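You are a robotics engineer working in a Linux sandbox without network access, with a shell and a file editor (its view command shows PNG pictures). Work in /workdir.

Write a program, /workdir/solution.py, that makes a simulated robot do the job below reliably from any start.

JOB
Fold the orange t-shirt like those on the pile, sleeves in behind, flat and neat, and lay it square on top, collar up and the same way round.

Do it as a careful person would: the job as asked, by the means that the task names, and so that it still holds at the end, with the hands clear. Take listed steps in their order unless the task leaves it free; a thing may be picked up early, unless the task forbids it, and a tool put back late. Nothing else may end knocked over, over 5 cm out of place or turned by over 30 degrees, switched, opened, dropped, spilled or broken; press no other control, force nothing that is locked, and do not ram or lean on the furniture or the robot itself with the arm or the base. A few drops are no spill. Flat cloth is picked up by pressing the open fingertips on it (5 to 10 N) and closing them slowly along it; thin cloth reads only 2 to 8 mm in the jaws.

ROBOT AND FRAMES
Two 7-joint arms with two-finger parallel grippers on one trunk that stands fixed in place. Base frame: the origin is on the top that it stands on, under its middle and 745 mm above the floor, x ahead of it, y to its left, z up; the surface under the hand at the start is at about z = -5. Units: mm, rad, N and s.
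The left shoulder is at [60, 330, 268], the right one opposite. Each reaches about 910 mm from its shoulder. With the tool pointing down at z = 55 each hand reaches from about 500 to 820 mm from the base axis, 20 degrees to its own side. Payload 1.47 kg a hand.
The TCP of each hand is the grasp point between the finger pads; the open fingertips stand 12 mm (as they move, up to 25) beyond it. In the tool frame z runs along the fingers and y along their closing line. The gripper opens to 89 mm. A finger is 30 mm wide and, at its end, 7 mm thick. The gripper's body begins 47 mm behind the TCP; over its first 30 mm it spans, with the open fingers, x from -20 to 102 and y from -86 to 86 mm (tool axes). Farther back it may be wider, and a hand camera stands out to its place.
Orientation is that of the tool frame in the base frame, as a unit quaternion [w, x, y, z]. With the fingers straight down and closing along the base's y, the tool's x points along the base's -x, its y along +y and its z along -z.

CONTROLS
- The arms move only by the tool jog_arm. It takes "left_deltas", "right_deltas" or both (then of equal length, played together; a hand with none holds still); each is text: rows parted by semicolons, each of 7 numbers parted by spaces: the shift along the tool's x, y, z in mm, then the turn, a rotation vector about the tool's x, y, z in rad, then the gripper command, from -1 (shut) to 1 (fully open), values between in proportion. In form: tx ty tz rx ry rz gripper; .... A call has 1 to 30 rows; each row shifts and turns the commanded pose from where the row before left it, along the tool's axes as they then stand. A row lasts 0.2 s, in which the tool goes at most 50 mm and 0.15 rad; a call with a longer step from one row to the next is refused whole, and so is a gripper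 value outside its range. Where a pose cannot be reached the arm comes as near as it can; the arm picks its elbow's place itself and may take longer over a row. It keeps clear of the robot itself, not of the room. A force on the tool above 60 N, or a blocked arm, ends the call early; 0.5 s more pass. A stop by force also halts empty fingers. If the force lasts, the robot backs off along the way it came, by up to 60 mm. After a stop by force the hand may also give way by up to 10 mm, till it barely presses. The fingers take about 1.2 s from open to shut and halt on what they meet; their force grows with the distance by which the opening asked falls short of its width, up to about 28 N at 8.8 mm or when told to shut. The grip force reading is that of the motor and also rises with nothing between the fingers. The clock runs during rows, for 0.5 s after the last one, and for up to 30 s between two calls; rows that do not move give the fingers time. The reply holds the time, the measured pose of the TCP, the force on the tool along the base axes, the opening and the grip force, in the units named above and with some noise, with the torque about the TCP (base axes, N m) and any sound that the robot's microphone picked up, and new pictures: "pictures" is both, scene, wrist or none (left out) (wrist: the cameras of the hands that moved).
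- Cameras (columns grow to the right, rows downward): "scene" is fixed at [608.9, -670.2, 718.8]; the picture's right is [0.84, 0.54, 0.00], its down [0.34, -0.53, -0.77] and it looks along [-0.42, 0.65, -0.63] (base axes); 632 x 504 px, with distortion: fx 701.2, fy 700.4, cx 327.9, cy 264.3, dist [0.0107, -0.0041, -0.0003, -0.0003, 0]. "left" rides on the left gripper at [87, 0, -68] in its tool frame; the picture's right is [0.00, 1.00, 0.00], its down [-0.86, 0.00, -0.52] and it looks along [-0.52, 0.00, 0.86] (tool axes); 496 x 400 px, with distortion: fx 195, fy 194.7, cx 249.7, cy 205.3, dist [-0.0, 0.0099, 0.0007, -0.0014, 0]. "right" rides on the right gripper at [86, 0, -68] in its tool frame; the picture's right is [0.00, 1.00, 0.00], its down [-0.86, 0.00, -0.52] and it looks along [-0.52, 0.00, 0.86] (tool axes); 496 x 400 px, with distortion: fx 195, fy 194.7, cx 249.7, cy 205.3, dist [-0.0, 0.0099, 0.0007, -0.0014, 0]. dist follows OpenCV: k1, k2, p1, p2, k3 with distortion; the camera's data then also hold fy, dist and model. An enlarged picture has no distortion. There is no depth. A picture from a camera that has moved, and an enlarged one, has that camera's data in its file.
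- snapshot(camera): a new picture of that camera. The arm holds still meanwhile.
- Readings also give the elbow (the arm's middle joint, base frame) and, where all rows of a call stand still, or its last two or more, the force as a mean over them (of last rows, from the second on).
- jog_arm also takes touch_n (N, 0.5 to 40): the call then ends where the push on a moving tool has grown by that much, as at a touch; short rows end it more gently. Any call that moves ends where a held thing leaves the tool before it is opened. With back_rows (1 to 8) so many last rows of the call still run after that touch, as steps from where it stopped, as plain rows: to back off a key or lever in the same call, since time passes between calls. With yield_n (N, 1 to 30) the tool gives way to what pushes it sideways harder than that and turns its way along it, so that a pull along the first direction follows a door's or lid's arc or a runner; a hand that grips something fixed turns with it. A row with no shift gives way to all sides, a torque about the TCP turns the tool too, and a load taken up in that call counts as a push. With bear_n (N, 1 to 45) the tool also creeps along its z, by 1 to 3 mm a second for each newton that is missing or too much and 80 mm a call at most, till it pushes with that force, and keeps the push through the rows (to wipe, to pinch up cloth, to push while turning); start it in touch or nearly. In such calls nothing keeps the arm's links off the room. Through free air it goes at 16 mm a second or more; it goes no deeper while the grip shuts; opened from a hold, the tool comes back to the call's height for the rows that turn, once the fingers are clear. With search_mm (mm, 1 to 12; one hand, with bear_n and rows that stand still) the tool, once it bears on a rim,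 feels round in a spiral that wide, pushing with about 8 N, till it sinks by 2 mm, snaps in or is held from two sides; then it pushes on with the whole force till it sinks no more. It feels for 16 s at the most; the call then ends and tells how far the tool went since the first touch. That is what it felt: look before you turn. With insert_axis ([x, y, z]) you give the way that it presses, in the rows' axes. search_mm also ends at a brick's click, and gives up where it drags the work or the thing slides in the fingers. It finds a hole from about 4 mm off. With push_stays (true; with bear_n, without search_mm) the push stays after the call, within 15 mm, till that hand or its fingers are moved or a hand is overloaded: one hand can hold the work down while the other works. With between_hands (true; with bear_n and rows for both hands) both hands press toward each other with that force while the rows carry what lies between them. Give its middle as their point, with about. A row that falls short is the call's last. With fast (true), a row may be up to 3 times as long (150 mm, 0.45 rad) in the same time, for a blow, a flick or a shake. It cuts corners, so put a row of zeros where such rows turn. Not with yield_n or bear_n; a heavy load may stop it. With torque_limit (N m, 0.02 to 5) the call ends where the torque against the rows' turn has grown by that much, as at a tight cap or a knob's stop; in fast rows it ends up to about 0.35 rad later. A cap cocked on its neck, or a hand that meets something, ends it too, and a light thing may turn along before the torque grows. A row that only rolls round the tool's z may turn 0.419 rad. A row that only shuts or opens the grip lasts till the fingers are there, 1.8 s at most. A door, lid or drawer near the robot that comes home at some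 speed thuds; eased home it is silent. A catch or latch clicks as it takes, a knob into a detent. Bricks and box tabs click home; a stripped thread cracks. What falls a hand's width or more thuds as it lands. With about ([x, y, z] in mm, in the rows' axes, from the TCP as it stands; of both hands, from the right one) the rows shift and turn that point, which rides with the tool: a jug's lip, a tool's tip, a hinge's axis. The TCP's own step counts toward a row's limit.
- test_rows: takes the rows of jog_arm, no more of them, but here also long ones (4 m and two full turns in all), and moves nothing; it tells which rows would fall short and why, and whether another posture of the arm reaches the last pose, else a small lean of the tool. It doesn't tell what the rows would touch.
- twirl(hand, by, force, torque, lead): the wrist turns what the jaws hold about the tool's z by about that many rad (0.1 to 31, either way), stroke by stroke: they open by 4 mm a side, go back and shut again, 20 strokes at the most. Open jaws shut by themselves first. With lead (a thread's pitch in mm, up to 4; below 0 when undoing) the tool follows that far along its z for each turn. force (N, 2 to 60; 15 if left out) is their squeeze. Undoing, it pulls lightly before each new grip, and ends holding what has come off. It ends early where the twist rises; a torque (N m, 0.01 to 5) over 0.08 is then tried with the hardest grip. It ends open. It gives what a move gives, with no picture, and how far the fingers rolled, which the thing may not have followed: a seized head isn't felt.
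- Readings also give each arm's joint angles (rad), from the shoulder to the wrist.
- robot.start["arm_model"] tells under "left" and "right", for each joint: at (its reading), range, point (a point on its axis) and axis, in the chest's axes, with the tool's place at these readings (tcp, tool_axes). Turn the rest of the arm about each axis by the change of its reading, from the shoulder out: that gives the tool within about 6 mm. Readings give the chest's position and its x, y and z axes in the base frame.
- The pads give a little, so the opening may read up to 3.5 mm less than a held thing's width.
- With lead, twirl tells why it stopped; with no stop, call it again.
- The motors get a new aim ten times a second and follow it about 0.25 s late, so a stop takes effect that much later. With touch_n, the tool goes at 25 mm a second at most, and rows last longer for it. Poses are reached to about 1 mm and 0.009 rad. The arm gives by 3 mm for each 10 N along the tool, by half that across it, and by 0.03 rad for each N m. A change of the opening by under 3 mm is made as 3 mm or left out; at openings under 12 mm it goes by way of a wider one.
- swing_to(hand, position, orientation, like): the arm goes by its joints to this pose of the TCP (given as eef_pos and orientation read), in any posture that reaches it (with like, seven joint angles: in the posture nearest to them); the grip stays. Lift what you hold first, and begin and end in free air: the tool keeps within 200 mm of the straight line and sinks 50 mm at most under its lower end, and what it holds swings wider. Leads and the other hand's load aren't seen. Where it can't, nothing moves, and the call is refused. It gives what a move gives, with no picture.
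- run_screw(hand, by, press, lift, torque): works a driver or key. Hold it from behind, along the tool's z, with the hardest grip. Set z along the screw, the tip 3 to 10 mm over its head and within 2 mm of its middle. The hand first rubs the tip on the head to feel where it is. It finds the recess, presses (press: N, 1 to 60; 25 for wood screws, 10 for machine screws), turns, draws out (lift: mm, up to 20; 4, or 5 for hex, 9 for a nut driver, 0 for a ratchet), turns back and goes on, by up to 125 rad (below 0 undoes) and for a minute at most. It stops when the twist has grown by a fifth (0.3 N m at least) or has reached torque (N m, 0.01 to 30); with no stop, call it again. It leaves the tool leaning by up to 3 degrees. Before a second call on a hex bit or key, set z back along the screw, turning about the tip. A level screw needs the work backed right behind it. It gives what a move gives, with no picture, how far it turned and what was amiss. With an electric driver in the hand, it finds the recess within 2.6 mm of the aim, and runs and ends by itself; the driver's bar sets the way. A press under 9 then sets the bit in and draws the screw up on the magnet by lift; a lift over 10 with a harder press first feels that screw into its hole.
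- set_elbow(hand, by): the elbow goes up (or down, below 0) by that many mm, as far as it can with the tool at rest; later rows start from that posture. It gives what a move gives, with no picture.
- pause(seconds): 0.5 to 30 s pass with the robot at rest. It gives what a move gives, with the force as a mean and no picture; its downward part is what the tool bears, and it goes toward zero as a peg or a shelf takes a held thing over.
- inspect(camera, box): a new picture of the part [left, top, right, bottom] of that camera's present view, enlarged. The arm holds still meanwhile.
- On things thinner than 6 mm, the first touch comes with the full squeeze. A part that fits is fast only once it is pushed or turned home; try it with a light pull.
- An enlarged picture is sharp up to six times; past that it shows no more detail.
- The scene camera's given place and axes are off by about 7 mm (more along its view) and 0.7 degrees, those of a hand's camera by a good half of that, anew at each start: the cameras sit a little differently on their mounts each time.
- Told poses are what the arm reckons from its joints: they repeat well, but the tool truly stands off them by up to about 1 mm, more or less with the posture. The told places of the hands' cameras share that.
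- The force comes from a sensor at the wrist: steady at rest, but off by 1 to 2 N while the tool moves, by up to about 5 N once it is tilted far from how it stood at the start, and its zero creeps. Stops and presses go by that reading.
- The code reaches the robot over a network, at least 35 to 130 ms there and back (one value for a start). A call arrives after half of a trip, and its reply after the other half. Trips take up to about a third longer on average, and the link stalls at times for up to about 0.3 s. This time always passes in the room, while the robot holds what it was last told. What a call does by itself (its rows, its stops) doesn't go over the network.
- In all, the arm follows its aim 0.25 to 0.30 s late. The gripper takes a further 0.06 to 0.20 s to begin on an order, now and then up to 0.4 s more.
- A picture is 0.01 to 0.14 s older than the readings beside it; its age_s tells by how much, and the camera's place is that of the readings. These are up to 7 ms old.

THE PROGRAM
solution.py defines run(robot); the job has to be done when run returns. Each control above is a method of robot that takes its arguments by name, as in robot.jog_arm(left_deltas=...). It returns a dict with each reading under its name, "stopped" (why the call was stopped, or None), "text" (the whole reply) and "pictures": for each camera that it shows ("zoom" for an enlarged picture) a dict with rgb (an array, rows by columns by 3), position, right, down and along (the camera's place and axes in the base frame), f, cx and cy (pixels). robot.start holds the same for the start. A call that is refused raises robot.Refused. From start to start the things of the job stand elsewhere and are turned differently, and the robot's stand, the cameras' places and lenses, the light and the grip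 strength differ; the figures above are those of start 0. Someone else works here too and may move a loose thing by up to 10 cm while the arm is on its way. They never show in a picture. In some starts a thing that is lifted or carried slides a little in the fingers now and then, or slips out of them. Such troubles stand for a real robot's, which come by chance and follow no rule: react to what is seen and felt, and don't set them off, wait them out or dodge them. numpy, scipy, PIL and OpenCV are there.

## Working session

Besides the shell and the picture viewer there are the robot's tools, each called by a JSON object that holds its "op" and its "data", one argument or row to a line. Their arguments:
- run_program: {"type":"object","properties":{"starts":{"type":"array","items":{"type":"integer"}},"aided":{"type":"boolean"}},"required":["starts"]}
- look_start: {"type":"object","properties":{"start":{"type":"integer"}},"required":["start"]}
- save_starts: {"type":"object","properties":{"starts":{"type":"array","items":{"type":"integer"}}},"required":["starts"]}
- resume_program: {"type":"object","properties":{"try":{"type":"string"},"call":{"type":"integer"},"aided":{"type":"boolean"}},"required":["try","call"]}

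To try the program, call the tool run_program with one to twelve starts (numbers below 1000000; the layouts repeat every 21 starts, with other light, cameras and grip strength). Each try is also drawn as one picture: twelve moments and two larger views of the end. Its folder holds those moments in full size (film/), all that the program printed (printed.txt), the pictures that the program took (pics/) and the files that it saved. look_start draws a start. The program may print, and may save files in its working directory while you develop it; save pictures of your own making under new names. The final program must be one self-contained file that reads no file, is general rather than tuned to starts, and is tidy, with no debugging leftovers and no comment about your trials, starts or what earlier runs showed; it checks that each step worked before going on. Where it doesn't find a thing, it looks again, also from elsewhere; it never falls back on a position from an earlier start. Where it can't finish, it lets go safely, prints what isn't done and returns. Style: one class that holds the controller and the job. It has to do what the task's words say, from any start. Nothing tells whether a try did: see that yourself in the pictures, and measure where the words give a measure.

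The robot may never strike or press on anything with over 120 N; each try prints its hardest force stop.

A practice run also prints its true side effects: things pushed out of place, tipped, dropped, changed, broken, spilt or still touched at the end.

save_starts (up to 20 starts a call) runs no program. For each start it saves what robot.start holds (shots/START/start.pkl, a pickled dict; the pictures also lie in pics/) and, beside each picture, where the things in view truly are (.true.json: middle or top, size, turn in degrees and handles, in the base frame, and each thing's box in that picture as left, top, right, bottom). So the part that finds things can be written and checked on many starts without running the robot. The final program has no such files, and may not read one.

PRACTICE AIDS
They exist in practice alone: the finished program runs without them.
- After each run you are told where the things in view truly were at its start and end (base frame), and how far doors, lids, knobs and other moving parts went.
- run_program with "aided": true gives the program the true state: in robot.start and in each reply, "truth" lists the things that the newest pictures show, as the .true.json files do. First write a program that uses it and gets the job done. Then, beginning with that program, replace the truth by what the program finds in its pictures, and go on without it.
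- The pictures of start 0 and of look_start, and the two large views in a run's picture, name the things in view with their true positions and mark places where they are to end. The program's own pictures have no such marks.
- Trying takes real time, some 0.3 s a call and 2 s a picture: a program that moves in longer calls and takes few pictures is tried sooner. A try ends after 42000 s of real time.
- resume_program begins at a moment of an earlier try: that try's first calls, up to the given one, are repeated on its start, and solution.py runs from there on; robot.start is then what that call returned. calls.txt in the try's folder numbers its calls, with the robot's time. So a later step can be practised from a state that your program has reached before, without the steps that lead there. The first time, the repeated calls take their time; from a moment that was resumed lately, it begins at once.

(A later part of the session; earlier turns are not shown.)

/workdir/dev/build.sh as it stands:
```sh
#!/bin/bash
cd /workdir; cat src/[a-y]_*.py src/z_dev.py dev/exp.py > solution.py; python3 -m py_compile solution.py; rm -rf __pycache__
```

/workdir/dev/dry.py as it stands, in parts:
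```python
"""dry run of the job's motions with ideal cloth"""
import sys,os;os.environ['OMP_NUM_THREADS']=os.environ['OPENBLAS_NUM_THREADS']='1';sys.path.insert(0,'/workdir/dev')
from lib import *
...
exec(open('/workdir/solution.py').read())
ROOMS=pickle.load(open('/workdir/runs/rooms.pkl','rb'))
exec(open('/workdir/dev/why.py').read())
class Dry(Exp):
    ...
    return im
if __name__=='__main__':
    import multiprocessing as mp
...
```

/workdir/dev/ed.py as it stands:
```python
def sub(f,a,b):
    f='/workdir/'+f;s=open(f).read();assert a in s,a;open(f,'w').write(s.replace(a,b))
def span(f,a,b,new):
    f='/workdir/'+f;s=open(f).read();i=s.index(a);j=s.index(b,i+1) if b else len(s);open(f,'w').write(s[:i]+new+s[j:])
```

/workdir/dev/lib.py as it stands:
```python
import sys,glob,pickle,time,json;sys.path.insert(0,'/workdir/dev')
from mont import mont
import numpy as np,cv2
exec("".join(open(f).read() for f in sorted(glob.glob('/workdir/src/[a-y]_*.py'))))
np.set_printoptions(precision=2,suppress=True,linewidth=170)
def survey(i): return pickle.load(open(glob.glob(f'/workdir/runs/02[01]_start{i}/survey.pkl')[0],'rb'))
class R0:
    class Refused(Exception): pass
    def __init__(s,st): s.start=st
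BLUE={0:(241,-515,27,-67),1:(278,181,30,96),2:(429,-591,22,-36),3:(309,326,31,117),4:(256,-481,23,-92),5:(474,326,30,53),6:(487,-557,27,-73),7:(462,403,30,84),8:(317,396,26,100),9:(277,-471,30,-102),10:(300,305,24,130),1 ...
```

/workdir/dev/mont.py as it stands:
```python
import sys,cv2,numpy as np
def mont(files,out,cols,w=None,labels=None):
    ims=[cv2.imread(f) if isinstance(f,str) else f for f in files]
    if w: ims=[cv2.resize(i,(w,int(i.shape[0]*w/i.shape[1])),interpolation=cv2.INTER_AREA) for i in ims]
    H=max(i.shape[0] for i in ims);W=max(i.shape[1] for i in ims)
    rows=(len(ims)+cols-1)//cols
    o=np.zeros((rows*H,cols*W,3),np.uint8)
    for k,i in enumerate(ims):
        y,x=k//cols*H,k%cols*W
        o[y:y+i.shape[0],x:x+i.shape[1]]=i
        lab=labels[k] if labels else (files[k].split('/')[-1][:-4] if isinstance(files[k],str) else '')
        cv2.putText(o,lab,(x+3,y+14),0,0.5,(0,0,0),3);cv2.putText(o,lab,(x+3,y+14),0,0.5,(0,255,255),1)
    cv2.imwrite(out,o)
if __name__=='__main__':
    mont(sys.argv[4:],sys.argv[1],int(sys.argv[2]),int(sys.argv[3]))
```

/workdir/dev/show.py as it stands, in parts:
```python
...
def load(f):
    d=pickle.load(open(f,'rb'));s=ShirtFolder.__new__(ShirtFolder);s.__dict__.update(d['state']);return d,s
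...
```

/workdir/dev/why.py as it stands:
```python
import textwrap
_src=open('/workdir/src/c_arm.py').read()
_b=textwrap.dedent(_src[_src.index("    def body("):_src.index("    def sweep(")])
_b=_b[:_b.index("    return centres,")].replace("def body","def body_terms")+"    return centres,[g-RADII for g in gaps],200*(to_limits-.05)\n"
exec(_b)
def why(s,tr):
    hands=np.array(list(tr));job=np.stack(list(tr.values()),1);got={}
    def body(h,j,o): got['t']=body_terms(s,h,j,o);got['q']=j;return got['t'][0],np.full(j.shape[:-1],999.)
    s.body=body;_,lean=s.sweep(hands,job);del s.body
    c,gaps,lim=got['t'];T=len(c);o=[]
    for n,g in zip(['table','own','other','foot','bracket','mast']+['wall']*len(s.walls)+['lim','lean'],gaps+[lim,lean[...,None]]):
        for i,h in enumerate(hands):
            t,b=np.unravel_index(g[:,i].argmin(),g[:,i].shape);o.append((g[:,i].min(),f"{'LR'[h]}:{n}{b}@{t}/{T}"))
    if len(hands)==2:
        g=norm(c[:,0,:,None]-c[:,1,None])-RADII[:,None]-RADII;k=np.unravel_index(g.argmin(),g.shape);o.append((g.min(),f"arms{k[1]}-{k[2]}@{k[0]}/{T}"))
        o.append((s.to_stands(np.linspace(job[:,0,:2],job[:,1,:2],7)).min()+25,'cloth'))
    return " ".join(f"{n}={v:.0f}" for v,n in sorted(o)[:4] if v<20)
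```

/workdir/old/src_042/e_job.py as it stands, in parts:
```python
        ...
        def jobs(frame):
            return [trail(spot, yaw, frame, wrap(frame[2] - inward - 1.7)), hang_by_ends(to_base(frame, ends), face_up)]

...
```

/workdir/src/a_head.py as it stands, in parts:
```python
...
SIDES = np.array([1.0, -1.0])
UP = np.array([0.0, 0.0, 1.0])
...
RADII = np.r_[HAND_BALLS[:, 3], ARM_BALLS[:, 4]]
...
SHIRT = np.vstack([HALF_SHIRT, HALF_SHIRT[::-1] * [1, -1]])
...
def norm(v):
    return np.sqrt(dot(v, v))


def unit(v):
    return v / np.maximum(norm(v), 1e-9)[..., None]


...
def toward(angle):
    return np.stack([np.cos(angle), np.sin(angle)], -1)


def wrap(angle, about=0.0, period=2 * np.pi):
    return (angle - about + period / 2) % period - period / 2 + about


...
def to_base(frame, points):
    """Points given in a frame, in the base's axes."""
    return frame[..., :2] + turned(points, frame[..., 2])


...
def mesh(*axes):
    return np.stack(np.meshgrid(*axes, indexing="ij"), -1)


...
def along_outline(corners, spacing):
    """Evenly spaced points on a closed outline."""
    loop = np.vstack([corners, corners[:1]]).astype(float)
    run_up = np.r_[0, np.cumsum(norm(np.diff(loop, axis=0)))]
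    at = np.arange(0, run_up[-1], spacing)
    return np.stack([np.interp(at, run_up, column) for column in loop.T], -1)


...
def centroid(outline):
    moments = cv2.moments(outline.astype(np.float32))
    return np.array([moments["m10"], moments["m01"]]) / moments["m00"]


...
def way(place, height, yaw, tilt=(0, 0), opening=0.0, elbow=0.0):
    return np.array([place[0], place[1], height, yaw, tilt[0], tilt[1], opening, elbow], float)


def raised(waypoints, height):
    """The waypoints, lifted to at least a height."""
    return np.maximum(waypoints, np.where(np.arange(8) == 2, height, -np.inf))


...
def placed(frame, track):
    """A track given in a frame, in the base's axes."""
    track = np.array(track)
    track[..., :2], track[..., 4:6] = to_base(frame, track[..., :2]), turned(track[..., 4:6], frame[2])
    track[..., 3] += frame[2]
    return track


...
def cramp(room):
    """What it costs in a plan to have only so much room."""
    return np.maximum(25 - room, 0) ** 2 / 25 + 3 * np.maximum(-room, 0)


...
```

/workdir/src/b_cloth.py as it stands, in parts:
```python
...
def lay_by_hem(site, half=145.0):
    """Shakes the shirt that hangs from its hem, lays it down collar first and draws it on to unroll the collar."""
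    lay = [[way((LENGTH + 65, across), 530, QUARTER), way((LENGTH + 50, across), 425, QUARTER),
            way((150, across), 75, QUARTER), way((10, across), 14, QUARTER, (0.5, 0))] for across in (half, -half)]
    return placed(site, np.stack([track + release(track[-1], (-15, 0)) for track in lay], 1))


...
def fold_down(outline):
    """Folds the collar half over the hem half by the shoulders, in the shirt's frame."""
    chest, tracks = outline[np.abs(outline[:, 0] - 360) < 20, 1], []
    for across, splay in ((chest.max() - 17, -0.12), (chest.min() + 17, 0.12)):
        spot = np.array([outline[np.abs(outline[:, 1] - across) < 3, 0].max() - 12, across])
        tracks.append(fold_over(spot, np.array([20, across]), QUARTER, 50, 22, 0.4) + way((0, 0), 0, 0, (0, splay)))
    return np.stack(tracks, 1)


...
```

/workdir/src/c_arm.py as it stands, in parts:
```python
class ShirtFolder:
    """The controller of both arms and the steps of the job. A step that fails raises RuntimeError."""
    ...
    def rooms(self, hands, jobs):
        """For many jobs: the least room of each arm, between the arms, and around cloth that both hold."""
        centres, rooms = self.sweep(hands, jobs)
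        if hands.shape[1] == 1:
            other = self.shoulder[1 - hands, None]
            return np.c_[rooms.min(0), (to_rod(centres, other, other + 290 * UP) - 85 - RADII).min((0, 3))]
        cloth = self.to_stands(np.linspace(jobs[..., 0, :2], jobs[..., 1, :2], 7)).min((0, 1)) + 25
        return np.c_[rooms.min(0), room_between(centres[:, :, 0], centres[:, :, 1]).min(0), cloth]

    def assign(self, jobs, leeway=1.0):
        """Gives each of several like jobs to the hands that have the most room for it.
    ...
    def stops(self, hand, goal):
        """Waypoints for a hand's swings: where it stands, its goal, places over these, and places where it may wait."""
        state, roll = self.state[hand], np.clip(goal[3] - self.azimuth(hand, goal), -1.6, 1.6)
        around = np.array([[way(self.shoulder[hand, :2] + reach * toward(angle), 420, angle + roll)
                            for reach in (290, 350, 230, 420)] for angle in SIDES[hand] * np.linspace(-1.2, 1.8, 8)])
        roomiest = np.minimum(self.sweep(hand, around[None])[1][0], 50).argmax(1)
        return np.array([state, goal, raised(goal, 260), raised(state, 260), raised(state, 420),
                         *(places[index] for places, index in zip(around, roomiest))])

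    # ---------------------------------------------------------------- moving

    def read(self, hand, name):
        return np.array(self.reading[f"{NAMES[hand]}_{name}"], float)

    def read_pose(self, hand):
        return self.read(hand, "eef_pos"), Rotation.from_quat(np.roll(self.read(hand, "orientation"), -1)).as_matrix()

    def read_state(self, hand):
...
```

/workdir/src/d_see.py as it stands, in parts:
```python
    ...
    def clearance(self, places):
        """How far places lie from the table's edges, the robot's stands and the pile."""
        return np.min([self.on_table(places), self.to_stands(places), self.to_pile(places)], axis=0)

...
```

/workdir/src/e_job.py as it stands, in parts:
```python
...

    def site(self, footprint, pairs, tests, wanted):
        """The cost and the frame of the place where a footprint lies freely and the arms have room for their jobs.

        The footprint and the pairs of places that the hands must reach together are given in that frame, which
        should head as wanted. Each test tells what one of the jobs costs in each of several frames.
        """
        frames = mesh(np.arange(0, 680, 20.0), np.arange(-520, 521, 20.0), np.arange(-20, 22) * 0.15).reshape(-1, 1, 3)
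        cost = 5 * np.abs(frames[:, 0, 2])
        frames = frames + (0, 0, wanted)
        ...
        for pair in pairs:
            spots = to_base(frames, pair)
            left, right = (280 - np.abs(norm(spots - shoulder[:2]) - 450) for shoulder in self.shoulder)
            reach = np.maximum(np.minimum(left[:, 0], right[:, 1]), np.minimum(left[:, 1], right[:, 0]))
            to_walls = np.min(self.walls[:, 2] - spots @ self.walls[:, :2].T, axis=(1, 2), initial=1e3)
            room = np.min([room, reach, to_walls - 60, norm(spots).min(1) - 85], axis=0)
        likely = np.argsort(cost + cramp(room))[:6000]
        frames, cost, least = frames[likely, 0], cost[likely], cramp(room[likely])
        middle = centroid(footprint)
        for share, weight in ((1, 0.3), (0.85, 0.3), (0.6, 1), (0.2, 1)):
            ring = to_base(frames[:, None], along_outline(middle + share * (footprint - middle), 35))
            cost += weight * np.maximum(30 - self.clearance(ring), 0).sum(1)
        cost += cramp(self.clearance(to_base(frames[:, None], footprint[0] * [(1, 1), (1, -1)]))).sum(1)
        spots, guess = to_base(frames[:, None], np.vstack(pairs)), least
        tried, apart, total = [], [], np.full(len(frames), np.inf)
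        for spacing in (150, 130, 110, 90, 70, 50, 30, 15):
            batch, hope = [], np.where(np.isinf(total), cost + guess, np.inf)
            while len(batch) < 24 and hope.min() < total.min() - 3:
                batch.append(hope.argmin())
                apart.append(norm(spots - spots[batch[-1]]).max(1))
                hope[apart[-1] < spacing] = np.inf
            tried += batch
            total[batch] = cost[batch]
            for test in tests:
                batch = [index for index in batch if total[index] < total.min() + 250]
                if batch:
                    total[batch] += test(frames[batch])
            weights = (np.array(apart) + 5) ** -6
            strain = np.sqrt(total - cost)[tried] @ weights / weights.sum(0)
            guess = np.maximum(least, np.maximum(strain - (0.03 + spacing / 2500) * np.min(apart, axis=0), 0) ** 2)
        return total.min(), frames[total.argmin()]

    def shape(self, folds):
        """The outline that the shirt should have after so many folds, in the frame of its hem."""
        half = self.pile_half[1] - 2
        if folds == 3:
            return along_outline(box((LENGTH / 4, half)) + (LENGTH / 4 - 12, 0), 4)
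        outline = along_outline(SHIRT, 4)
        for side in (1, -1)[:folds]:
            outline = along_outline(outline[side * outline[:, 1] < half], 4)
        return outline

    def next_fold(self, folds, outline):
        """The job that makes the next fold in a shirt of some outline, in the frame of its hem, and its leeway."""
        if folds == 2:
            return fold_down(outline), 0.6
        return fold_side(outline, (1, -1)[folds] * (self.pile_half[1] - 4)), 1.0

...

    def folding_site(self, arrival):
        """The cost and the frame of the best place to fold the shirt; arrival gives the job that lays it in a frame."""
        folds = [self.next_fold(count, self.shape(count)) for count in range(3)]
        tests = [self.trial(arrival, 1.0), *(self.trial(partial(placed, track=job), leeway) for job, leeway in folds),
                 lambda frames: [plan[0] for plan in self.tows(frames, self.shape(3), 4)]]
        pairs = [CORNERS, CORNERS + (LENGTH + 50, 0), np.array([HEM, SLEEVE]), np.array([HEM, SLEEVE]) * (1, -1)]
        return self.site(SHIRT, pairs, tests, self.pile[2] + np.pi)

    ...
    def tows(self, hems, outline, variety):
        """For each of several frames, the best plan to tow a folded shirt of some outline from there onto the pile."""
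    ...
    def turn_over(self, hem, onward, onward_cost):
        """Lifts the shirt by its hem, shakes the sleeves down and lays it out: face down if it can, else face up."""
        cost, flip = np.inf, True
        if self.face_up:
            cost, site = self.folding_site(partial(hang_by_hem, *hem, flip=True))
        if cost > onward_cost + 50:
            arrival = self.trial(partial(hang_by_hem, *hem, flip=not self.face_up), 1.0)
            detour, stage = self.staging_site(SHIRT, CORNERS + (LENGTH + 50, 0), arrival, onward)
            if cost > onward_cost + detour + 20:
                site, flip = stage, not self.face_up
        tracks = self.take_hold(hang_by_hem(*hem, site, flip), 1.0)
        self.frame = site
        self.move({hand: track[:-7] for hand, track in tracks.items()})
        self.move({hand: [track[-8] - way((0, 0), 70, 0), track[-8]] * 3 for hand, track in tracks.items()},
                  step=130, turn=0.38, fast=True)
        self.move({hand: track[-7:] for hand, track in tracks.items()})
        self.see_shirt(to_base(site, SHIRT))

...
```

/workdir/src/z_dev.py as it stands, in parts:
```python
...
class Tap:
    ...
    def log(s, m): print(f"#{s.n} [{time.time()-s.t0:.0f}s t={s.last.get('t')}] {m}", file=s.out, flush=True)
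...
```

View /workdir/dev/m.png

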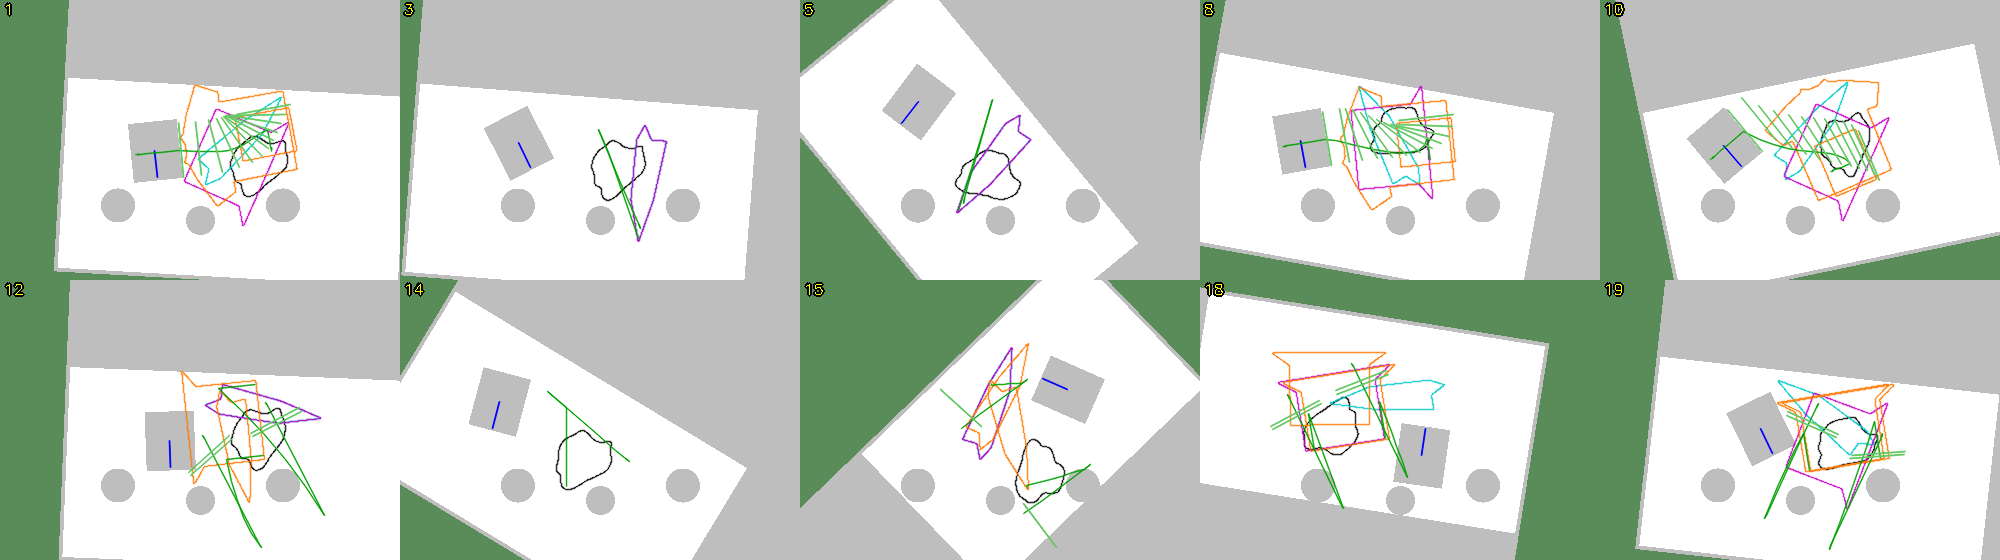

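```bash
cd /workdir && cat > /tmp/e5.py <<'EOF'
import sys;sys.path.insert(0,'/workdir/dev')
from ed import *
E='src/e_job.py'
span(E,"        middle = centroid(footprint)\n","            weights = ","""        middle = centroid(footprint)
        for share, weight in ((1, 0.15), (0.85, 0.2), (0.6, 0.5), (0.2, 0.5)):
            ring = along_outline(middle + share * (footprint - middle), 35)
            cost += weight * cramp(self.clearance(to_base(frames[:, None], ring)) / 2 + 12).sum(1)
        cost += cramp(self.clearance(to_base(frames[:, None], footprint[0] * [(1, 1), (1, -1)]))).sum(1)
        spots, guess = to_base(frames[:, None], np.vstack(pairs)), least
        tried, apart, total = [], [], np.full(len(frames), np.inf)
        for spacing in (150, 130, 110, 90, 70, 50, 30, 15):
            batch, best, hope = [], total.min(), np.where(np.isinf(total), cost + guess, np.inf)
            while len(batch) < 32 and hope.min() < best - 3:
                batch.append(hope.argmin())
                apart.append(norm(spots - spots[batch[-1]]).max(1))
                hope[apart[-1] < spacing] = np.inf
            tried += batch
            total[batch] = cost[batch]
            for test in tests:
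                batch = [index for index in batch if total[index] < best + 100]
                if batch:
                    total[batch] += test(frames[batch])
""")
C='src/c_arm.py'
sub(C,"""        return np.array([state, goal, raised(goal, 260), raised(state, 260), raised(state, 420),
""","""        eased = way(state, state[2], state[3], elbow=np.clip(state[7], -1, 1))
        return np.array([state, goal, raised(goal, 260), raised(eased, 200), raised(eased, 420),
""")
sub(C,"- 85 - RADII)","- 115 - RADII)")
EOF
python3 /tmp/e5.py; dev/build.sh; cat > dev/dr.sh <<'EOF'
cd /workdir; dev/build.sh; python3 dev/dry.py $@ 2>&1 | grep -v "^Done" | uniq | cut -c1-220 | tail -60; cd /tmp/mock; for i in ${@:-$(seq 0 19)}; do grep -H "WHY.*=" start$i/log.txt | sed 's/.log.txt.*WHY//' | head -4; done
EOF
chmod +x dev/dr.sh; time dev/dr.sh 1 3 5 8 10 12 14 15 18 19
```

```text
1 t 175.1 calls 88 cpu 42 rooms 31/1 8/14 13/13 16/12 15/12 10/32 6/79 sites 192 53 17 205 least [ 0. 11. 12.] [82. 34. 74.]
3 t 174.4 calls 88 cpu 48 rooms 21/10 27/0 2/47 14/10 11/20 5/21 15/69 sites 231 49 14 272 least [ 5. -0. 14.] [72. 45. 45.]
5 t 171.9 calls 86 cpu 38 rooms 23/2 6/21 17/4 22/3 5/30 6/26 24/68 sites 316 29 19 314 least [7. 2. 2.] [53. 31. 74.]
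Trouble in lay_on_pile: the arms have no room for the next step.
Trouble in fold_and_stack: the folded shirt came undone.
Not done: the orange shirt does not lie neatly folded on the pile.
8 t 156.4 calls 86 cpu 53 rooms 33/0 24/1 9/16 7/18 16/6 18/4 -15/169 sites 232 39 6 257 least [-2. 13. 22.] [ 2. 48. 78.]
10 t 186.8 calls 95 cpu 50 rooms 26/1 24/2 6/31 13/19 10/21 13/21 8/77 sites 222 56 9 188 least [10. 11. 21.] [46. 44. 80.]
Trouble in turn_over: the arms have no room for the next step.
12 t 179.1 calls 93 cpu 58 rooms 33/0 25/6 -12/141 8/35 13/13 12/20 -6/94 2/47 sites 435 186 14 466 364 least [14. -4. 11.] [77. 77. 77.]
Trouble in fold_once: the arms have no room for the next step.
14 t 161.5 calls 81 cpu 43 rooms 21/1 7/17 7/25 16/15 -8/93 6/18 18/37 sites 448 30 19 303 least [ 1. 16.  4.] [32. 53. 23.]
15 NOWAY final [inf inf inf inf inf inf inf inf  6.  4. 13. 30. 45.] [inf  1. inf inf inf inf inf inf inf inf inf inf inf]
 reach [1 1 1 1 1 1 1 1 0 0 0 0 0] [1 1 1 1 1 1 1 1 1 1 1 1 1]
  0 [ 0.77 -0.55  0.    1.93 -0.    1.76  1.6 ] [ 0.77 -0.55  0.    1.93 -0.    1.76  1.6 ] [ 85.  85.  85.  85.  85.  72.  85.  37. -14. -48. -52.  -6.  67.]
   from [  85.   85.   85.   85.   85.   72.   85.   37.  -14.  -69.  -86.  -96. -102.] to goal [  85.   85.   85.   85.   85.   72.   85.   37.  -14.  -69.  -86.  -96. -102.]
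  1 [ 2.09 -0.75  0.    1.89 -0.31  2.14  1.94] [ 0.87 -0.59  0.    2.9  -0.    0.83 -2.47] [95. 42. 96. 95. 95. 85. 85. 85. 85. 85. 85. 85. 85.]
   from [ 95.  40.  95.  95.  95.  85.  85.  85.  85.  74.  31. -16. -62.] to goal [ 40.  40.  40.  40.  40.  40.  40.  40.  40.  40.  40.   8. -48.]
15 t 28.5 calls 18 cpu 23 rooms 21/1 sites 285 120 10 least [66. 67. 84.] [6. 1. 7.]
18 t 178.4 calls 91 cpu 49 rooms 33/0 25/0 14/14 26/0 21/1 10/33 16/350 sites 320 27 4 359 least [16. 15. 12.] [45. 88. 74.]
19 t 178.1 calls 89 cpu 47 rooms 30/0 23/3 9/24 11/13 6/27 2/78 1/84 sites 345 94 11 247 least [ 3.  7. -1.] [76. 66. 72.]
start1 fold_once arms6-8@2/21=10
start1 logged R:lean0@10/45=9 R:lim3@19/45=11
start3 turn_over R:lim3@2/49=2 L:lim3@2/49=5 L:lean0@43/49=7 R:lean0@2/49=17
start3 logged L:lim3@31/45=15
start5 fold_once R:bracket8@2/21=5 R:mast12@2/21=13 L:lim3@1/21=14 R:foot8@2/21=18
start5 fold_once arms8-6@11/21=6
start8 logged R:lean0@44/45=10 R:lim3@1/45=15
start10 turn_over R:lim3@2/46=6 L:lean0@23/46=8 R:other11@42/46=15
start10 logged L:wall18@44/45=7 L:lim3@43/45=8
start12 turn_over R:own2@45/46=-12 R:lean0@40/46=-10 L:bracket8@42/46=8 R:lim3@43/46=10
start12 turn_over R:lean0@40/46=8 R:own2@45/46=8 R:lim3@40/46=11 R:wall19@45/46=11
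start12 fold_once R:own2@19/21=-6 R:lean0@15/21=4 R:lim3@18/21=11 arms6-8@11/21=13
start14 fold_once cloth=-8 R:own6@1/21=10 R:lim3@2/21=10 L:foot6@3/21=14
start14 logged L:wall20@16/46=18
start18 fold_once arms8-6@11/21=10 L:lim3@18/21=19 L:lean0@15/21=20
start18 logged R:wall20@28/48=15
start19 fold_once R:bracket8@15/21=6 R:lean0@2/21=8 R:lim3@1/21=11 L:lean0@2/21=17
start19 fold_once L:bracket2@15/21=2 arms6-6@2/21=4 L:mast6@18/21=10 L:foot2@17/21=12
start19 logged L:wall18@32/48=-1 L:wall19@47/48=4 L:lim3@36/48=8 L:table3@4/48=17
real	3m50.756s
user	6m48.346s
sys	0m35.845s
```

View /workdir/dev/m.png

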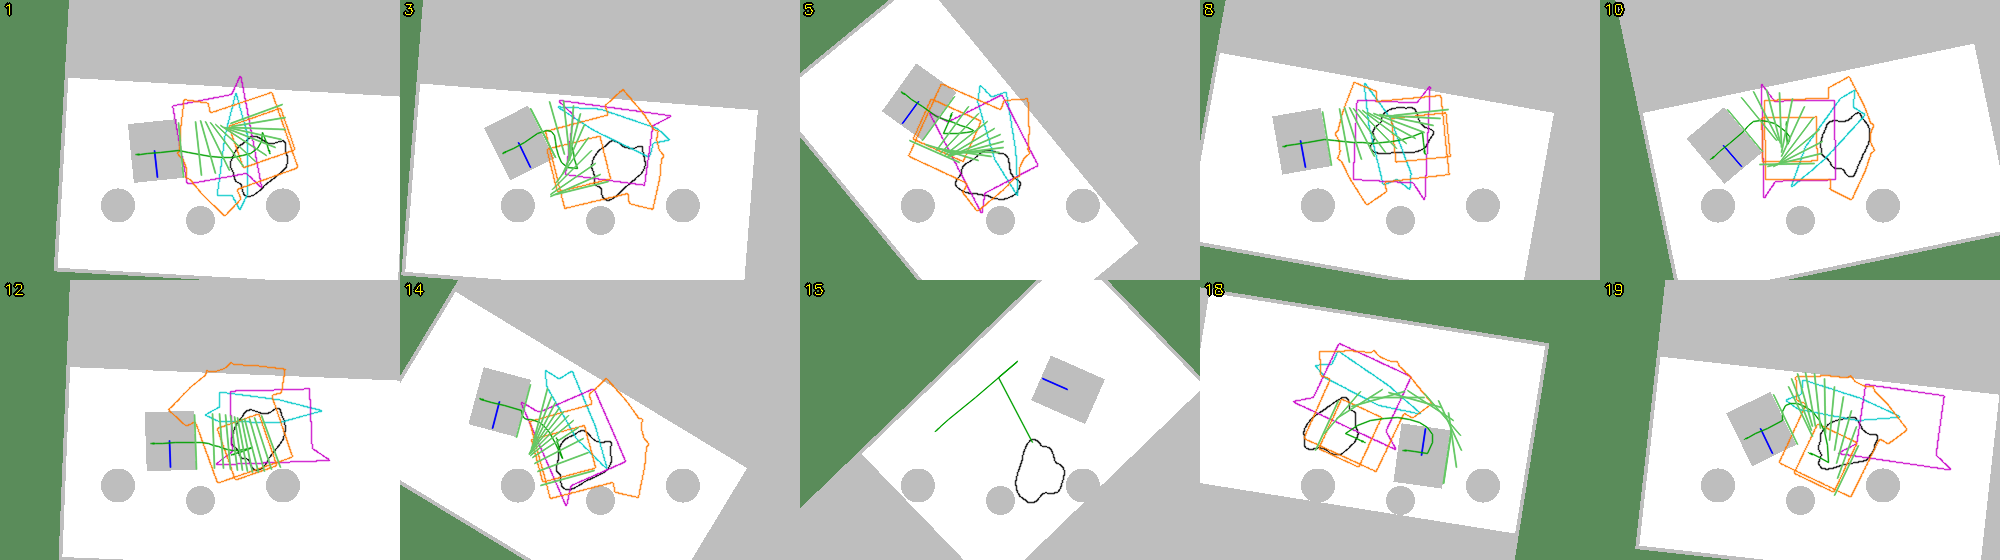

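```bash
cd /workdir && cat > dev/plan.py <<'EOF'
import sys,os;os.environ['OMP_NUM_THREADS']=os.environ['OPENBLAS_NUM_THREADS']='1';sys.path.insert(0,'/workdir/dev')
from lib import *
SRC="".join(open(f).read() for f in sorted(glob.glob('/workdir/src/[a-y]_*.py')))
for ab in os.environ.get('SUB','').split('||'):
    if ab: a,b=ab.split('=>');assert a in SRC,a;SRC=SRC.replace(a,b)
exec(SRC)
exec(open('/workdir/dev/why.py').read())
ROOMS=pickle.load(open('/workdir/runs/rooms.pkl','rb'))
def room(i):
    s=ShirtFolder(R0(pickle.load(open(f'/workdir/shots/{i%21}/start.pkl','rb'))));s.random=np.random.default_rng(i);i%=21
    for k in('edges','walls','heap'): setattr(s,k,ROOMS[i][k])
    s.pile=np.r_[BLUE[i][:2],np.radians(BLUE[i][3]+90)];s.pile_half=np.array([110,90.]);return s
def canvas(s):
    im=np.full((280,400,3),255,np.uint8)
    def px(p): p=np.asarray(p);return np.c_[(800-p[:,1])/4,(880-p[:,0])/4].astype(np.int32)
    P=mesh(880-4*np.arange(280.),800-4*np.arange(400.));im[s.clearance(P)<0]=190
    im[(s.walls[:,2]-P@s.walls[:,:2].T).min(-1)<0]=(90,140,90)
    def draw(p,c,closed=True): cv2.polylines(im,[px(p)],closed,c,1,cv2.LINE_AA)
    draw(to_base(s.pile,[(0,0),(110,0)]),(255,0,0))
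    return im,draw
def one(i):
    s=room(i);t0=time.time()
    c,F=s.folding_site(lay_by_hem);t1=time.time();im,draw=canvas(s)
    P=[s.assign([lay_by_hem(F)])[0]]+[s.assign([placed(F,j)],l)[0] for j,l in (s.next_fold(k,s.shape(k)) for k in range(3))]+s.tows([F],s.shape(3),30)
    draw(to_base(F,SHIRT),(0,120,255));(h,t),=P[-1][2].items();draw(t,(0,160,0),False)
    for w in t[14:26]: draw(w[:2]+80*unit(w[4:6])+np.outer((110,-110),toward(w[3])),(100,200,100))
    print(i,F.round(1),f'cost {c:.0f} cpu {t1-t0:.0f} clear {s.clearance(to_base(F,along_outline(SHIRT,10))).min():.0f}',*[f'{p[1]:.0f}/{p[0]:.0f}' for p in P],*[f'\n     {k} '+why(s,p[2]) for k,p in enumerate(P) if p[1]<5],flush=True)
    return im
if __name__=='__main__':
  import multiprocessing as mp
  L=list(map(int,sys.argv[1:])) or range(20)
  mont(mp.Pool(2).map(one,L,1),'/workdir/dev/m.png',5,labels=list(map(str,L)))
EOF
time SUB="(150, 130, 110, 90, 70, 50, 30, 15)=>np.linspace(140,10,40)||[:6000]=>[:20000]" python3 dev/plan.py 1 3 5 8 10 12 14 15 18 19
```

```text
1 [ 340. -380.    8.] cost 203 cpu 12 clear 21 7/28 13/18 15/5 9/38 6/75
3 [220.  180.    4.8] cost 222 cpu 23 clear -14 9/21 15/14 4/42 5/29 10/76 
     2 R:foot6@2/21=4 cloth=7 R:bracket6@3/21=12 R:lean0@2/21=14
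5 [420.  260.    4.1] cost 195 cpu 14 clear -33 20/3 22/3 10/21 8/42 36/59
10 [560.  -60.    9.7] cost 259 cpu 12 clear 6 7/14 19/3 19/4 6/37 22/149
8 [ 320. -180.    8.] cost 235 cpu 18 clear 30 13/11 13/26 15/10 18/5 -15/171 
     4 R:lean0@46/47=10 R:lim3@1/47=12
12 [ 320. -400.    8.] cost 296 cpu 13 clear -15 9/41 14/20 17/5 5/55 2/100 
     4 R:lean0@10/48=2 R:lim3@21/48=12
14 [360.  320.    4.4] cost 274 cpu 16 clear -36 14/9 18/7 2/52 6/29 36/62 
     2 R:bracket8@2/21=2 R:mast12@2/21=10 L:lim3@1/21=11 R:foot8@2/21=13
15 [140.  200.    5.3] cost 173 cpu 25 clear -4 7/37 19/7 14/16 6/43 24/55
18 [180.  240.    5.9] cost 335 cpu 27 clear 8 13/13 25/0 22/1 6/50 -5/312 
     4 L:lim6@40/51=-8
19 [ 80.  -40.    5.8] cost 272 cpu 16 clear -32 10/24 6/29 4/27 6/67 -1/94 
     2 R:bracket8@15/21=4 R:lim3@2/21=9 R:lean0@2/21=9 L:lean0@2/21=19 
     4 L:wall18@32/48=-4 L:wall19@47/48=6 L:lim3@36/48=8 L:table3@4/48=17
real	1m43.953s
user	3m4.062s
sys	0m7.633s
```

```bash
cd /workdir && cat > /tmp/e6.py <<'EOF'
import sys;sys.path.insert(0,'/workdir/dev')
from ed import *
E='src/e_job.py'
span(E,"    def site(","    def shape(",'''    def site_costs(self, frames, footprint, pairs, wanted):
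        """What frames cost by their heading, by how a footprint lies in them, and roughly by the hands' reach."""
        middle, frames = centroid(footprint), frames[:, None]
        cost = (5 * np.abs(wrap(frames[..., 2] - wanted)) + 0.02 * norm(to_base(frames, middle) - (380, 0)))[:, 0]
        cost += cramp(self.clearance(to_base(frames, pairs[0]))).sum(1)
        for share, weight in ((1, 0.2), (0.85, 0.3), (0.5, 1.2)):
            ring = along_outline(middle + share * (footprint - middle), 45)
            cost += weight * cramp(self.clearance(to_base(frames, ring)) / 2 + 12).sum(1)
        for pair in pairs:
            spots = to_base(frames, pair)
            reaches = norm(spots - self.shoulder[:, None, None, :2])
            left, right = cramp(np.minimum((reaches - 170) / 2, (820 - reaches) / 4))
            to_walls = np.min(self.walls[:, 2] - spots @ self.walls[:, :2].T, axis=2, initial=1e3)
            cost += np.minimum(left + right[:, ::-1], right + left[:, ::-1])[:, 0] / 2
            cost += cramp(np.minimum(to_walls - 60, norm(spots) - 85)).sum(1) / 2
        return cost

    def site(self, footprint, pairs, tests, wanted, known=()):
        """The cost and the frame of the place where a footprint lies freely and the arms have room for their jobs.

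        The footprint and the pairs of places that the hands must reach together are given in that frame, which
        should head as wanted. Each test tells what one of the jobs costs in each of several frames.
        """
        frames = mesh(np.arange(0, 700, 30.0), np.arange(-540, 541, 30.0), np.arange(32) * np.pi / 16).reshape(-1, 3)
        found = [(np.inf, None)]
        for count, spacing in ((30, 90), (90, 60), (40, 25), (40, 18), (30, 12), (30, 8), (30, 5)):
            if spacing < 50:
                leaders = np.repeat([frame for _, frame in found[:spacing // 3]], 30, axis=0)
                frames = leaders + self.random.normal(0, spacing, leaders.shape) * (1.3, 1.3, 0.006)
            rough, spots = self.site_costs(frames, footprint, pairs, wanted), to_base(frames[:, None], np.vstack(pairs))
            batch, known, best = list(known), (), found[0][0]
            rough[rough > best - 5] = np.inf
            if spacing < 50:
                rough += self.random.uniform(0, 60, len(rough))
            while len(batch) < count and np.isfinite(rough).any():
                batch.append(frames[rough.argmin()])
                rough[norm(spots - spots[rough.argmin()]).max(1) < spacing] = np.inf
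            frames, batch = frames[rough < 400], np.reshape(batch, (-1, 3))
            cost = self.site_costs(batch, footprint, pairs, wanted)
            for test in tests:
                if len(batch):
                    cost += test(batch)
                    cost, batch = cost[cost < best + 120], batch[cost < best + 120]
            found = sorted([*found, *zip(cost, batch)], key=lambda option: option[0])
        return found[0]

''')
sub(E,"def folding_site(self, arrival):","def folding_site(self, arrival, known=()):")
sub(E,"return self.site(SHIRT, pairs, tests, self.pile[2] + np.pi)","return self.site(SHIRT, pairs, tests, self.pile[2] + np.pi, known)")
sub(E,"self.folding_site(partial(hang_by_hem, *hem, flip=True))","self.folding_site(partial(hang_by_hem, *hem, flip=True), [onward])")
C='src/c_arm.py'
span(C,"        around = np.array(","    # ---------------------------------------------------------------- moving",'''        eased = way(state, state[2], state[3], elbow=np.clip(state[7], -1, 1))
        return np.array([state, goal, raised(goal, 260), raised(eased, 200), raised(eased, 420)]
                        + [way(self.shoulder[hand, :2] + 215 * toward(angle), 560, angle + roll)
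                           for angle in SIDES[hand] * np.linspace(-1.2, 1.8, 7)])

''')
sub(C,"other + 290 * UP) - 115 - RADII)","other + 550 * UP) - 80 - RADII)")
sub('src/b_cloth.py',"((chest.max() - 17, -0.12), (chest.min() + 17, 0.12))","((chest.max() - 17, -0.18), (chest.min() + 17, 0.18))")
EOF
python3 /tmp/e6.py; time python3 dev/plan.py 1 22 3 24 5 26 8 29 10 31 12 33 14 35 15 36 18 39 19 40
```

```text
1 [ 361.3 -375.     1.8] cost 184 cpu 28 clear 7 11/16 16/8 19/6 12/15 8/72
22 [ 97.1 -36.5   5.9] cost 202 cpu 29 clear -23 5/38 15/14 4/20 4/58 16/34 
     2 R:lim3@1/21=4 R:bracket8@15/21=4 R:lean0@2/21=12 
     3 L:lim3@15/21=4 arms8-6@12/21=5 R:lim3@9/21=10 R:wall19@10/21=12
24 [276.8 152.4   4.7] cost 259 cpu 31 clear -31 8/27 15/10 7/26 5/31 13/65 
     3 R:lim3@2/21=5 R:other11@17/21=6 R:lean0@2/21=8 R:own6@0/21=18
3 [217.4 194.6   4.8] cost 273 cpu 33 clear -12 5/25 15/11 4/56 6/18 16/73 
     0 L:lean0@17/23=5 L:lim3@20/23=6 L:bracket0@13/23=17 arms19-0@0/23=18 
     2 cloth=4 R:lim3@2/21=6 R:bracket6@3/21=6 R:foot6@3/21=8
5 [429.3 225.    4.1] cost 218 cpu 19 clear -53 19/4 24/3 13/13 9/25 36/61
26 [434.7 263.2   4.2] cost 196 cpu 21 clear -52 21/3 25/1 19/15 6/17 36/59
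8 [335.7 170.7   4.5] cost 172 cpu 34 clear 2 5/20 18/11 9/34 19/11 10/56
29 [381.9 177.    4.5] cost 152 cpu 34 clear -38 12/7 24/5 18/7 13/9 10/69
10 [531.8 -31.    3.2] cost 331 cpu 30 clear 15 -0/37 22/3 20/5 9/40 4/168 
     0 cloth=-0 
     4 L:mast19@39/55=4
31 [ 432.8 -333.1    1.8] cost 295 cpu 35 clear -29 14/7 17/13 33/0 18/4 -26/298 
     4 L:wall18@32/50=-28 L:own6@49/50=-5 L:wall18@49/50=8 L:lim3@38/50=9
12 [ 341.2 -407.9    1.7] cost 249 cpu 27 clear -23 7/33 4/24 16/6 10/30 7/61 
     1 R:lim3@2/21=4 R:lean0@2/21=16 L:bracket8@2/21=17 L:mast12@2/21=18
33 [ 342.3 -391.     1.8] cost 245 cpu 28 clear -21 13/28 4/25 15/9 8/23 6/66 
     1 R:lim3@2/21=4 R:lean0@2/21=16 L:bracket8@2/21=17 L:mast12@1/21=17
14 [161.  250.9   5. ] cost 324 cpu 19 clear -8 5/21 13/16 -9/94 -1/33 15/41 
     0 L:lean0@17/23=5 L:lim3@17/23=5 L:bracket0@12/23=14 L:own3@22/23=17 
     2 cloth=-9 L:lean0@2/21=11 L:foot6@3/21=12 L:wall20@17/21=12 
     3 L:own2@18/21=-1 L:lean0@15/21=4 L:lim3@18/21=6
35 [ 167.1 -203.     1.3] cost 316 cpu 24 clear 3 4/40 5/45 17/11 9/11 5/76 
     0 R:bracket1@13/23=4 R:lim3@17/23=10 R:lean0@17/23=12 R:mast8@13/23=20
15 [ 425.7 -151.8    2.3] cost 300 cpu 20 clear -28 24/2 1/30 10/23 7/49 24/62 
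     1 L:mast12@2/21=1 L:foot1@2/21=1 L:bracket1@6/21=2
36 [232.2 212.6   4.8] cost 283 cpu 19 clear -28 7/35 13/12 5/29 7/26 36/49 
     2 R:own6@0/21=5 L:lim3@1/21=15 L:lean0@2/21=15 R:lean0@2/21=19
18 [508.8 -86.6   2.1] cost 219 cpu 38 clear -23 17/8 24/1 20/3 12/21 -11/161 
     4 L:other11@42/45=1
39 [494.8 -83.5   2.1] cost 219 cpu 38 clear -31 18/9 24/3 22/2 11/18 -11/159 
     4 L:other11@42/45=1
19 [ 99.3 -43.7   5.8] cost 241 cpu 29 clear -35 14/25 12/12 11/15 9/41 7/60
40 [ 89.6 -59.5   5.8] cost 232 cpu 29 clear -17 6/33 13/12 9/20 7/45 7/62
real	5m8.707s
user	9m16.719s
sys	0m38.824s
```

View /workdir/dev/m.png

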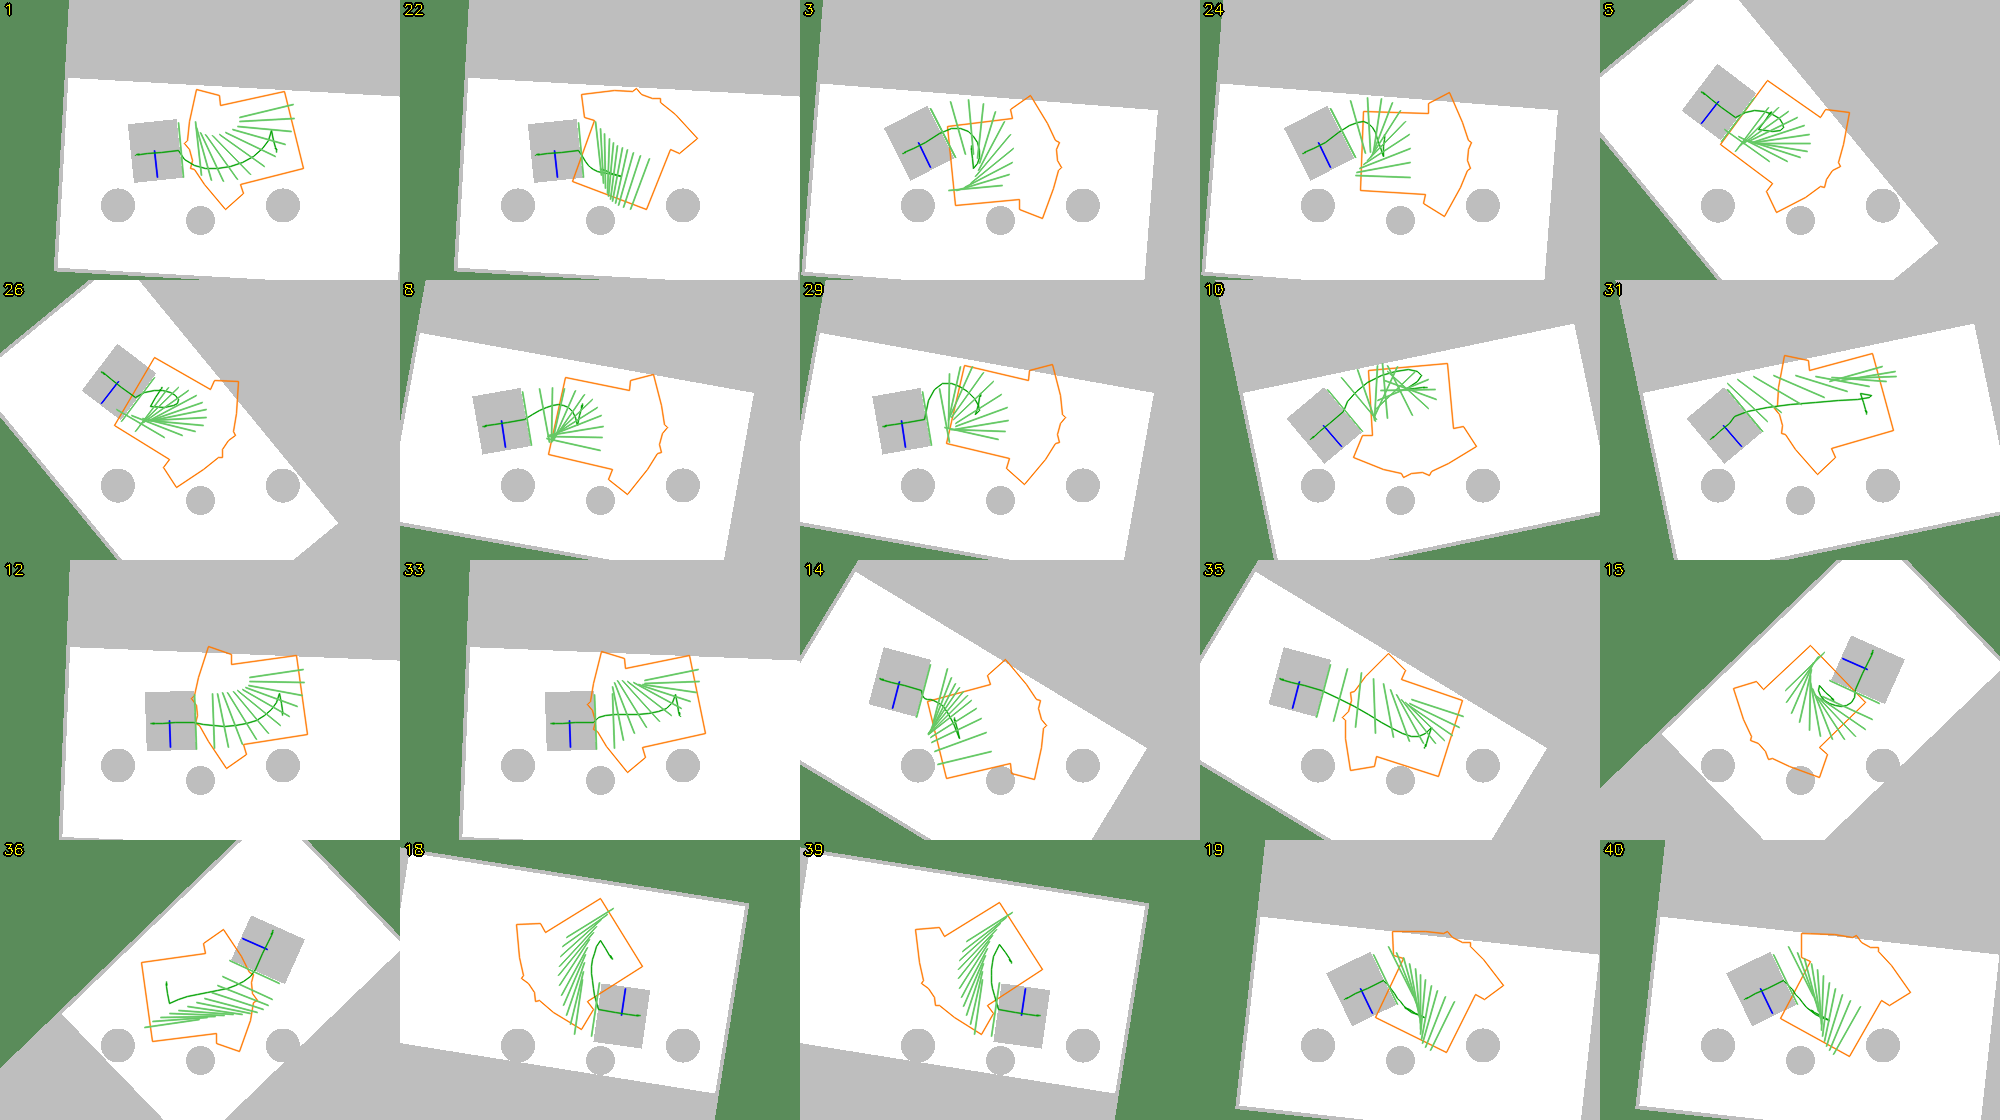

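```bash
cd /workdir && sed -i 's/other + 550 \* UP) - 80 - RADII/other + 550 * UP) - 68 - RADII/' src/c_arm.py && time timeout 570 dev/dr.sh 0 1 3 4 5 6 9 10 12 14 15 18
```

```text
real	9m30.014s
user	0m0.075s
sys	0m0.017s
```

```bash
pkill -f dry.py; cd /tmp/mock; for i in 0 1 3 4 5 6 9 10 12 14 15 18; do echo == $i $(tail -1 start$i/log.txt | cut -c1-70) $(grep -o "room=[-0-9]* cost=[0-9]*" start$i/log.txt | sed 's/room=//;s/ cost=/\//') S $(grep SITE start$i/log.txt | sed 's/.*cost=//;s/ .* /:/'); grep -h "TROUBLE\|WHY.*=" start$i/log.txt | head -5; done
```

```text
== 0 #99 [121s t=173.8] LIES 3 True miss=1 sur=2 up=True [ 330.74 -476.59 22/2 20/2 17/5 22/6 33/0 23/4 6/89 S 108:45s 9:14s 3:1s 113:51s
#91 [120s t=155.1] WHY logged R:lim3@13/46=6
== 1 #101 [100s t=181.2] LIES 3 True miss=1 sur=2 up=True [181.05 170.63 33/0 16/6 13/9 12/16 17/5 10/13 10/60 S 182:33s 37:15s 14:8s 178:34s
#91 [100s t=157.2] WHY logged R:lean0@10/45=10 R:lim3@18/45=16
== 3 #95 [102s t=169.1] LIES 3 True miss=1 sur=3 up=True [222.06 282.52 6 19/10 31/2 3/38 16/7 5/43 7/23 15/66 S 232:29s 51:14s 17:8s 260:38s
#41 [95s t=69.8] WHY turn_over R:lim3@2/48=3 L:lim3@46/48=10 L:lean0@42/48=12 L:bracket0@38/48=12
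#63 [98s t=112.8] WHY fold_once R:foot6@3/21=5 cloth=8 L:bracket6@3/21=13 L:table3@16/21=13
#87 [102s t=150.6] WHY logged L:lim3@31/45=15
== 4 #95 [125s t=168.3] LIES 3 True miss=1 sur=3 up=True [ 353.64 -484.61 22/0 23/2 20/2 20/2 26/2 12/11 21/42 S 96:50s 5:12s 3:1s 77:52s
== 5 #98 [75s t=176.7] LIES 3 True miss=1 sur=3 up=True [395.85 384.23 5. 22/1 24/3 20/2 22/5 12/34 8/28 36/60 S 193:24s 18:13s 6:5s 202:23s
#61 [71s t=110.0] WHY fold_once arms21-11@0/21=12 R:bracket8@2/21=18
#73 [72s t=129.4] WHY fold_once arms15-13@11/21=8 R:bracket8@3/21=8
== 6 #98 [96s t=174.0] LIES 3 True miss=1 sur=2 up=True [ 580.88 -528.76 26/0 26/2 21/5 23/10 15/9 8/15 36/31 S 112:34s 19:15s 3:1s 101:36s
== 9 #97 [109s t=170.4] LIES 3 True miss=1 sur=2 up=True [ 372.81 -490.72 33/0 33/0 19/2 23/0 25/1 13/10 14/38 S 75:48s 5:2s 1:1s 66:49s
#89 [109s t=152.5] WHY logged R:lim3@23/48=14
== 10 #103 [98s t=183.5] LIES 3 True miss=1 sur=2 up=True [225.79 242.22 0 33/0 24/0 14/11 25/3 33/0 17/9 -6/161 S 419:33s 25:15s 2:1s 249:40s
#93 [98s t=160.4] WHY logged L:own6@50/51=-6 L:wall18@33/51=-3 L:wall18@50/51=6 L:lim3@49/51=8
== 12 #102 [90s t=185.1] LIES 3 True miss=1 sur=3 up=True [140.74 117.95 0 32/0 33/0 5/44 16/14 18/7 9/19 5/65 S 231:30s 82:14s 6:1s 281:34s
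#41 [84s t=72.2] WHY turn_over R:lim3@40/49=5 L:lean0@43/49=7 R:wall18@47/49=10 R:own8@40/49=13
#92 [89s t=160.9] WHY logged R:lean0@10/47=5 R:lim3@19/47=13
== 14 #100 [85s t=179.1] LIES 3 True miss=1 sur=3 up=True [299.52 427.71 6 26/0 9/12 7/28 16/8 0/54 8/25 36/36 S 261:24s 61:15s 17:10s 258:25s
#40 [78s t=71.3] WHY turn_over L:lim3@43/46=7 L:lean0@40/46=9 L:own3@45/46=15 L:bracket0@35/46=19
#62 [81s t=113.3] WHY fold_once cloth=0 R:own6@0/21=6 L:lean0@2/21=13 R:lim3@2/21=13
== 15 #87 [92s t=149.6] look<look<see_pile<stack<fold_and_stack 224 192 5 33/0 17/9 -6/125 16/10 20/18 8/17 S 320:20s 25:14s 13:9s 399:26s 94:14s
#40 [88s t=67.4] WHY turn_over L:wall13@26/46=-6 R:mast6@36/46=-1 arms15-4@23/46=5 R:lim3@40/46=5
== 18 #17 [1s t=25.8] look<look<see_pile<get_ready 182 4 490 o=89.0 F=0 0 S
```

```bash
cd /workdir && pgrep -fa dry.py; dev/build.sh; mkdir -p old/src_045 && cp src/*.py old/src_045/
```

```text
(no output)
```

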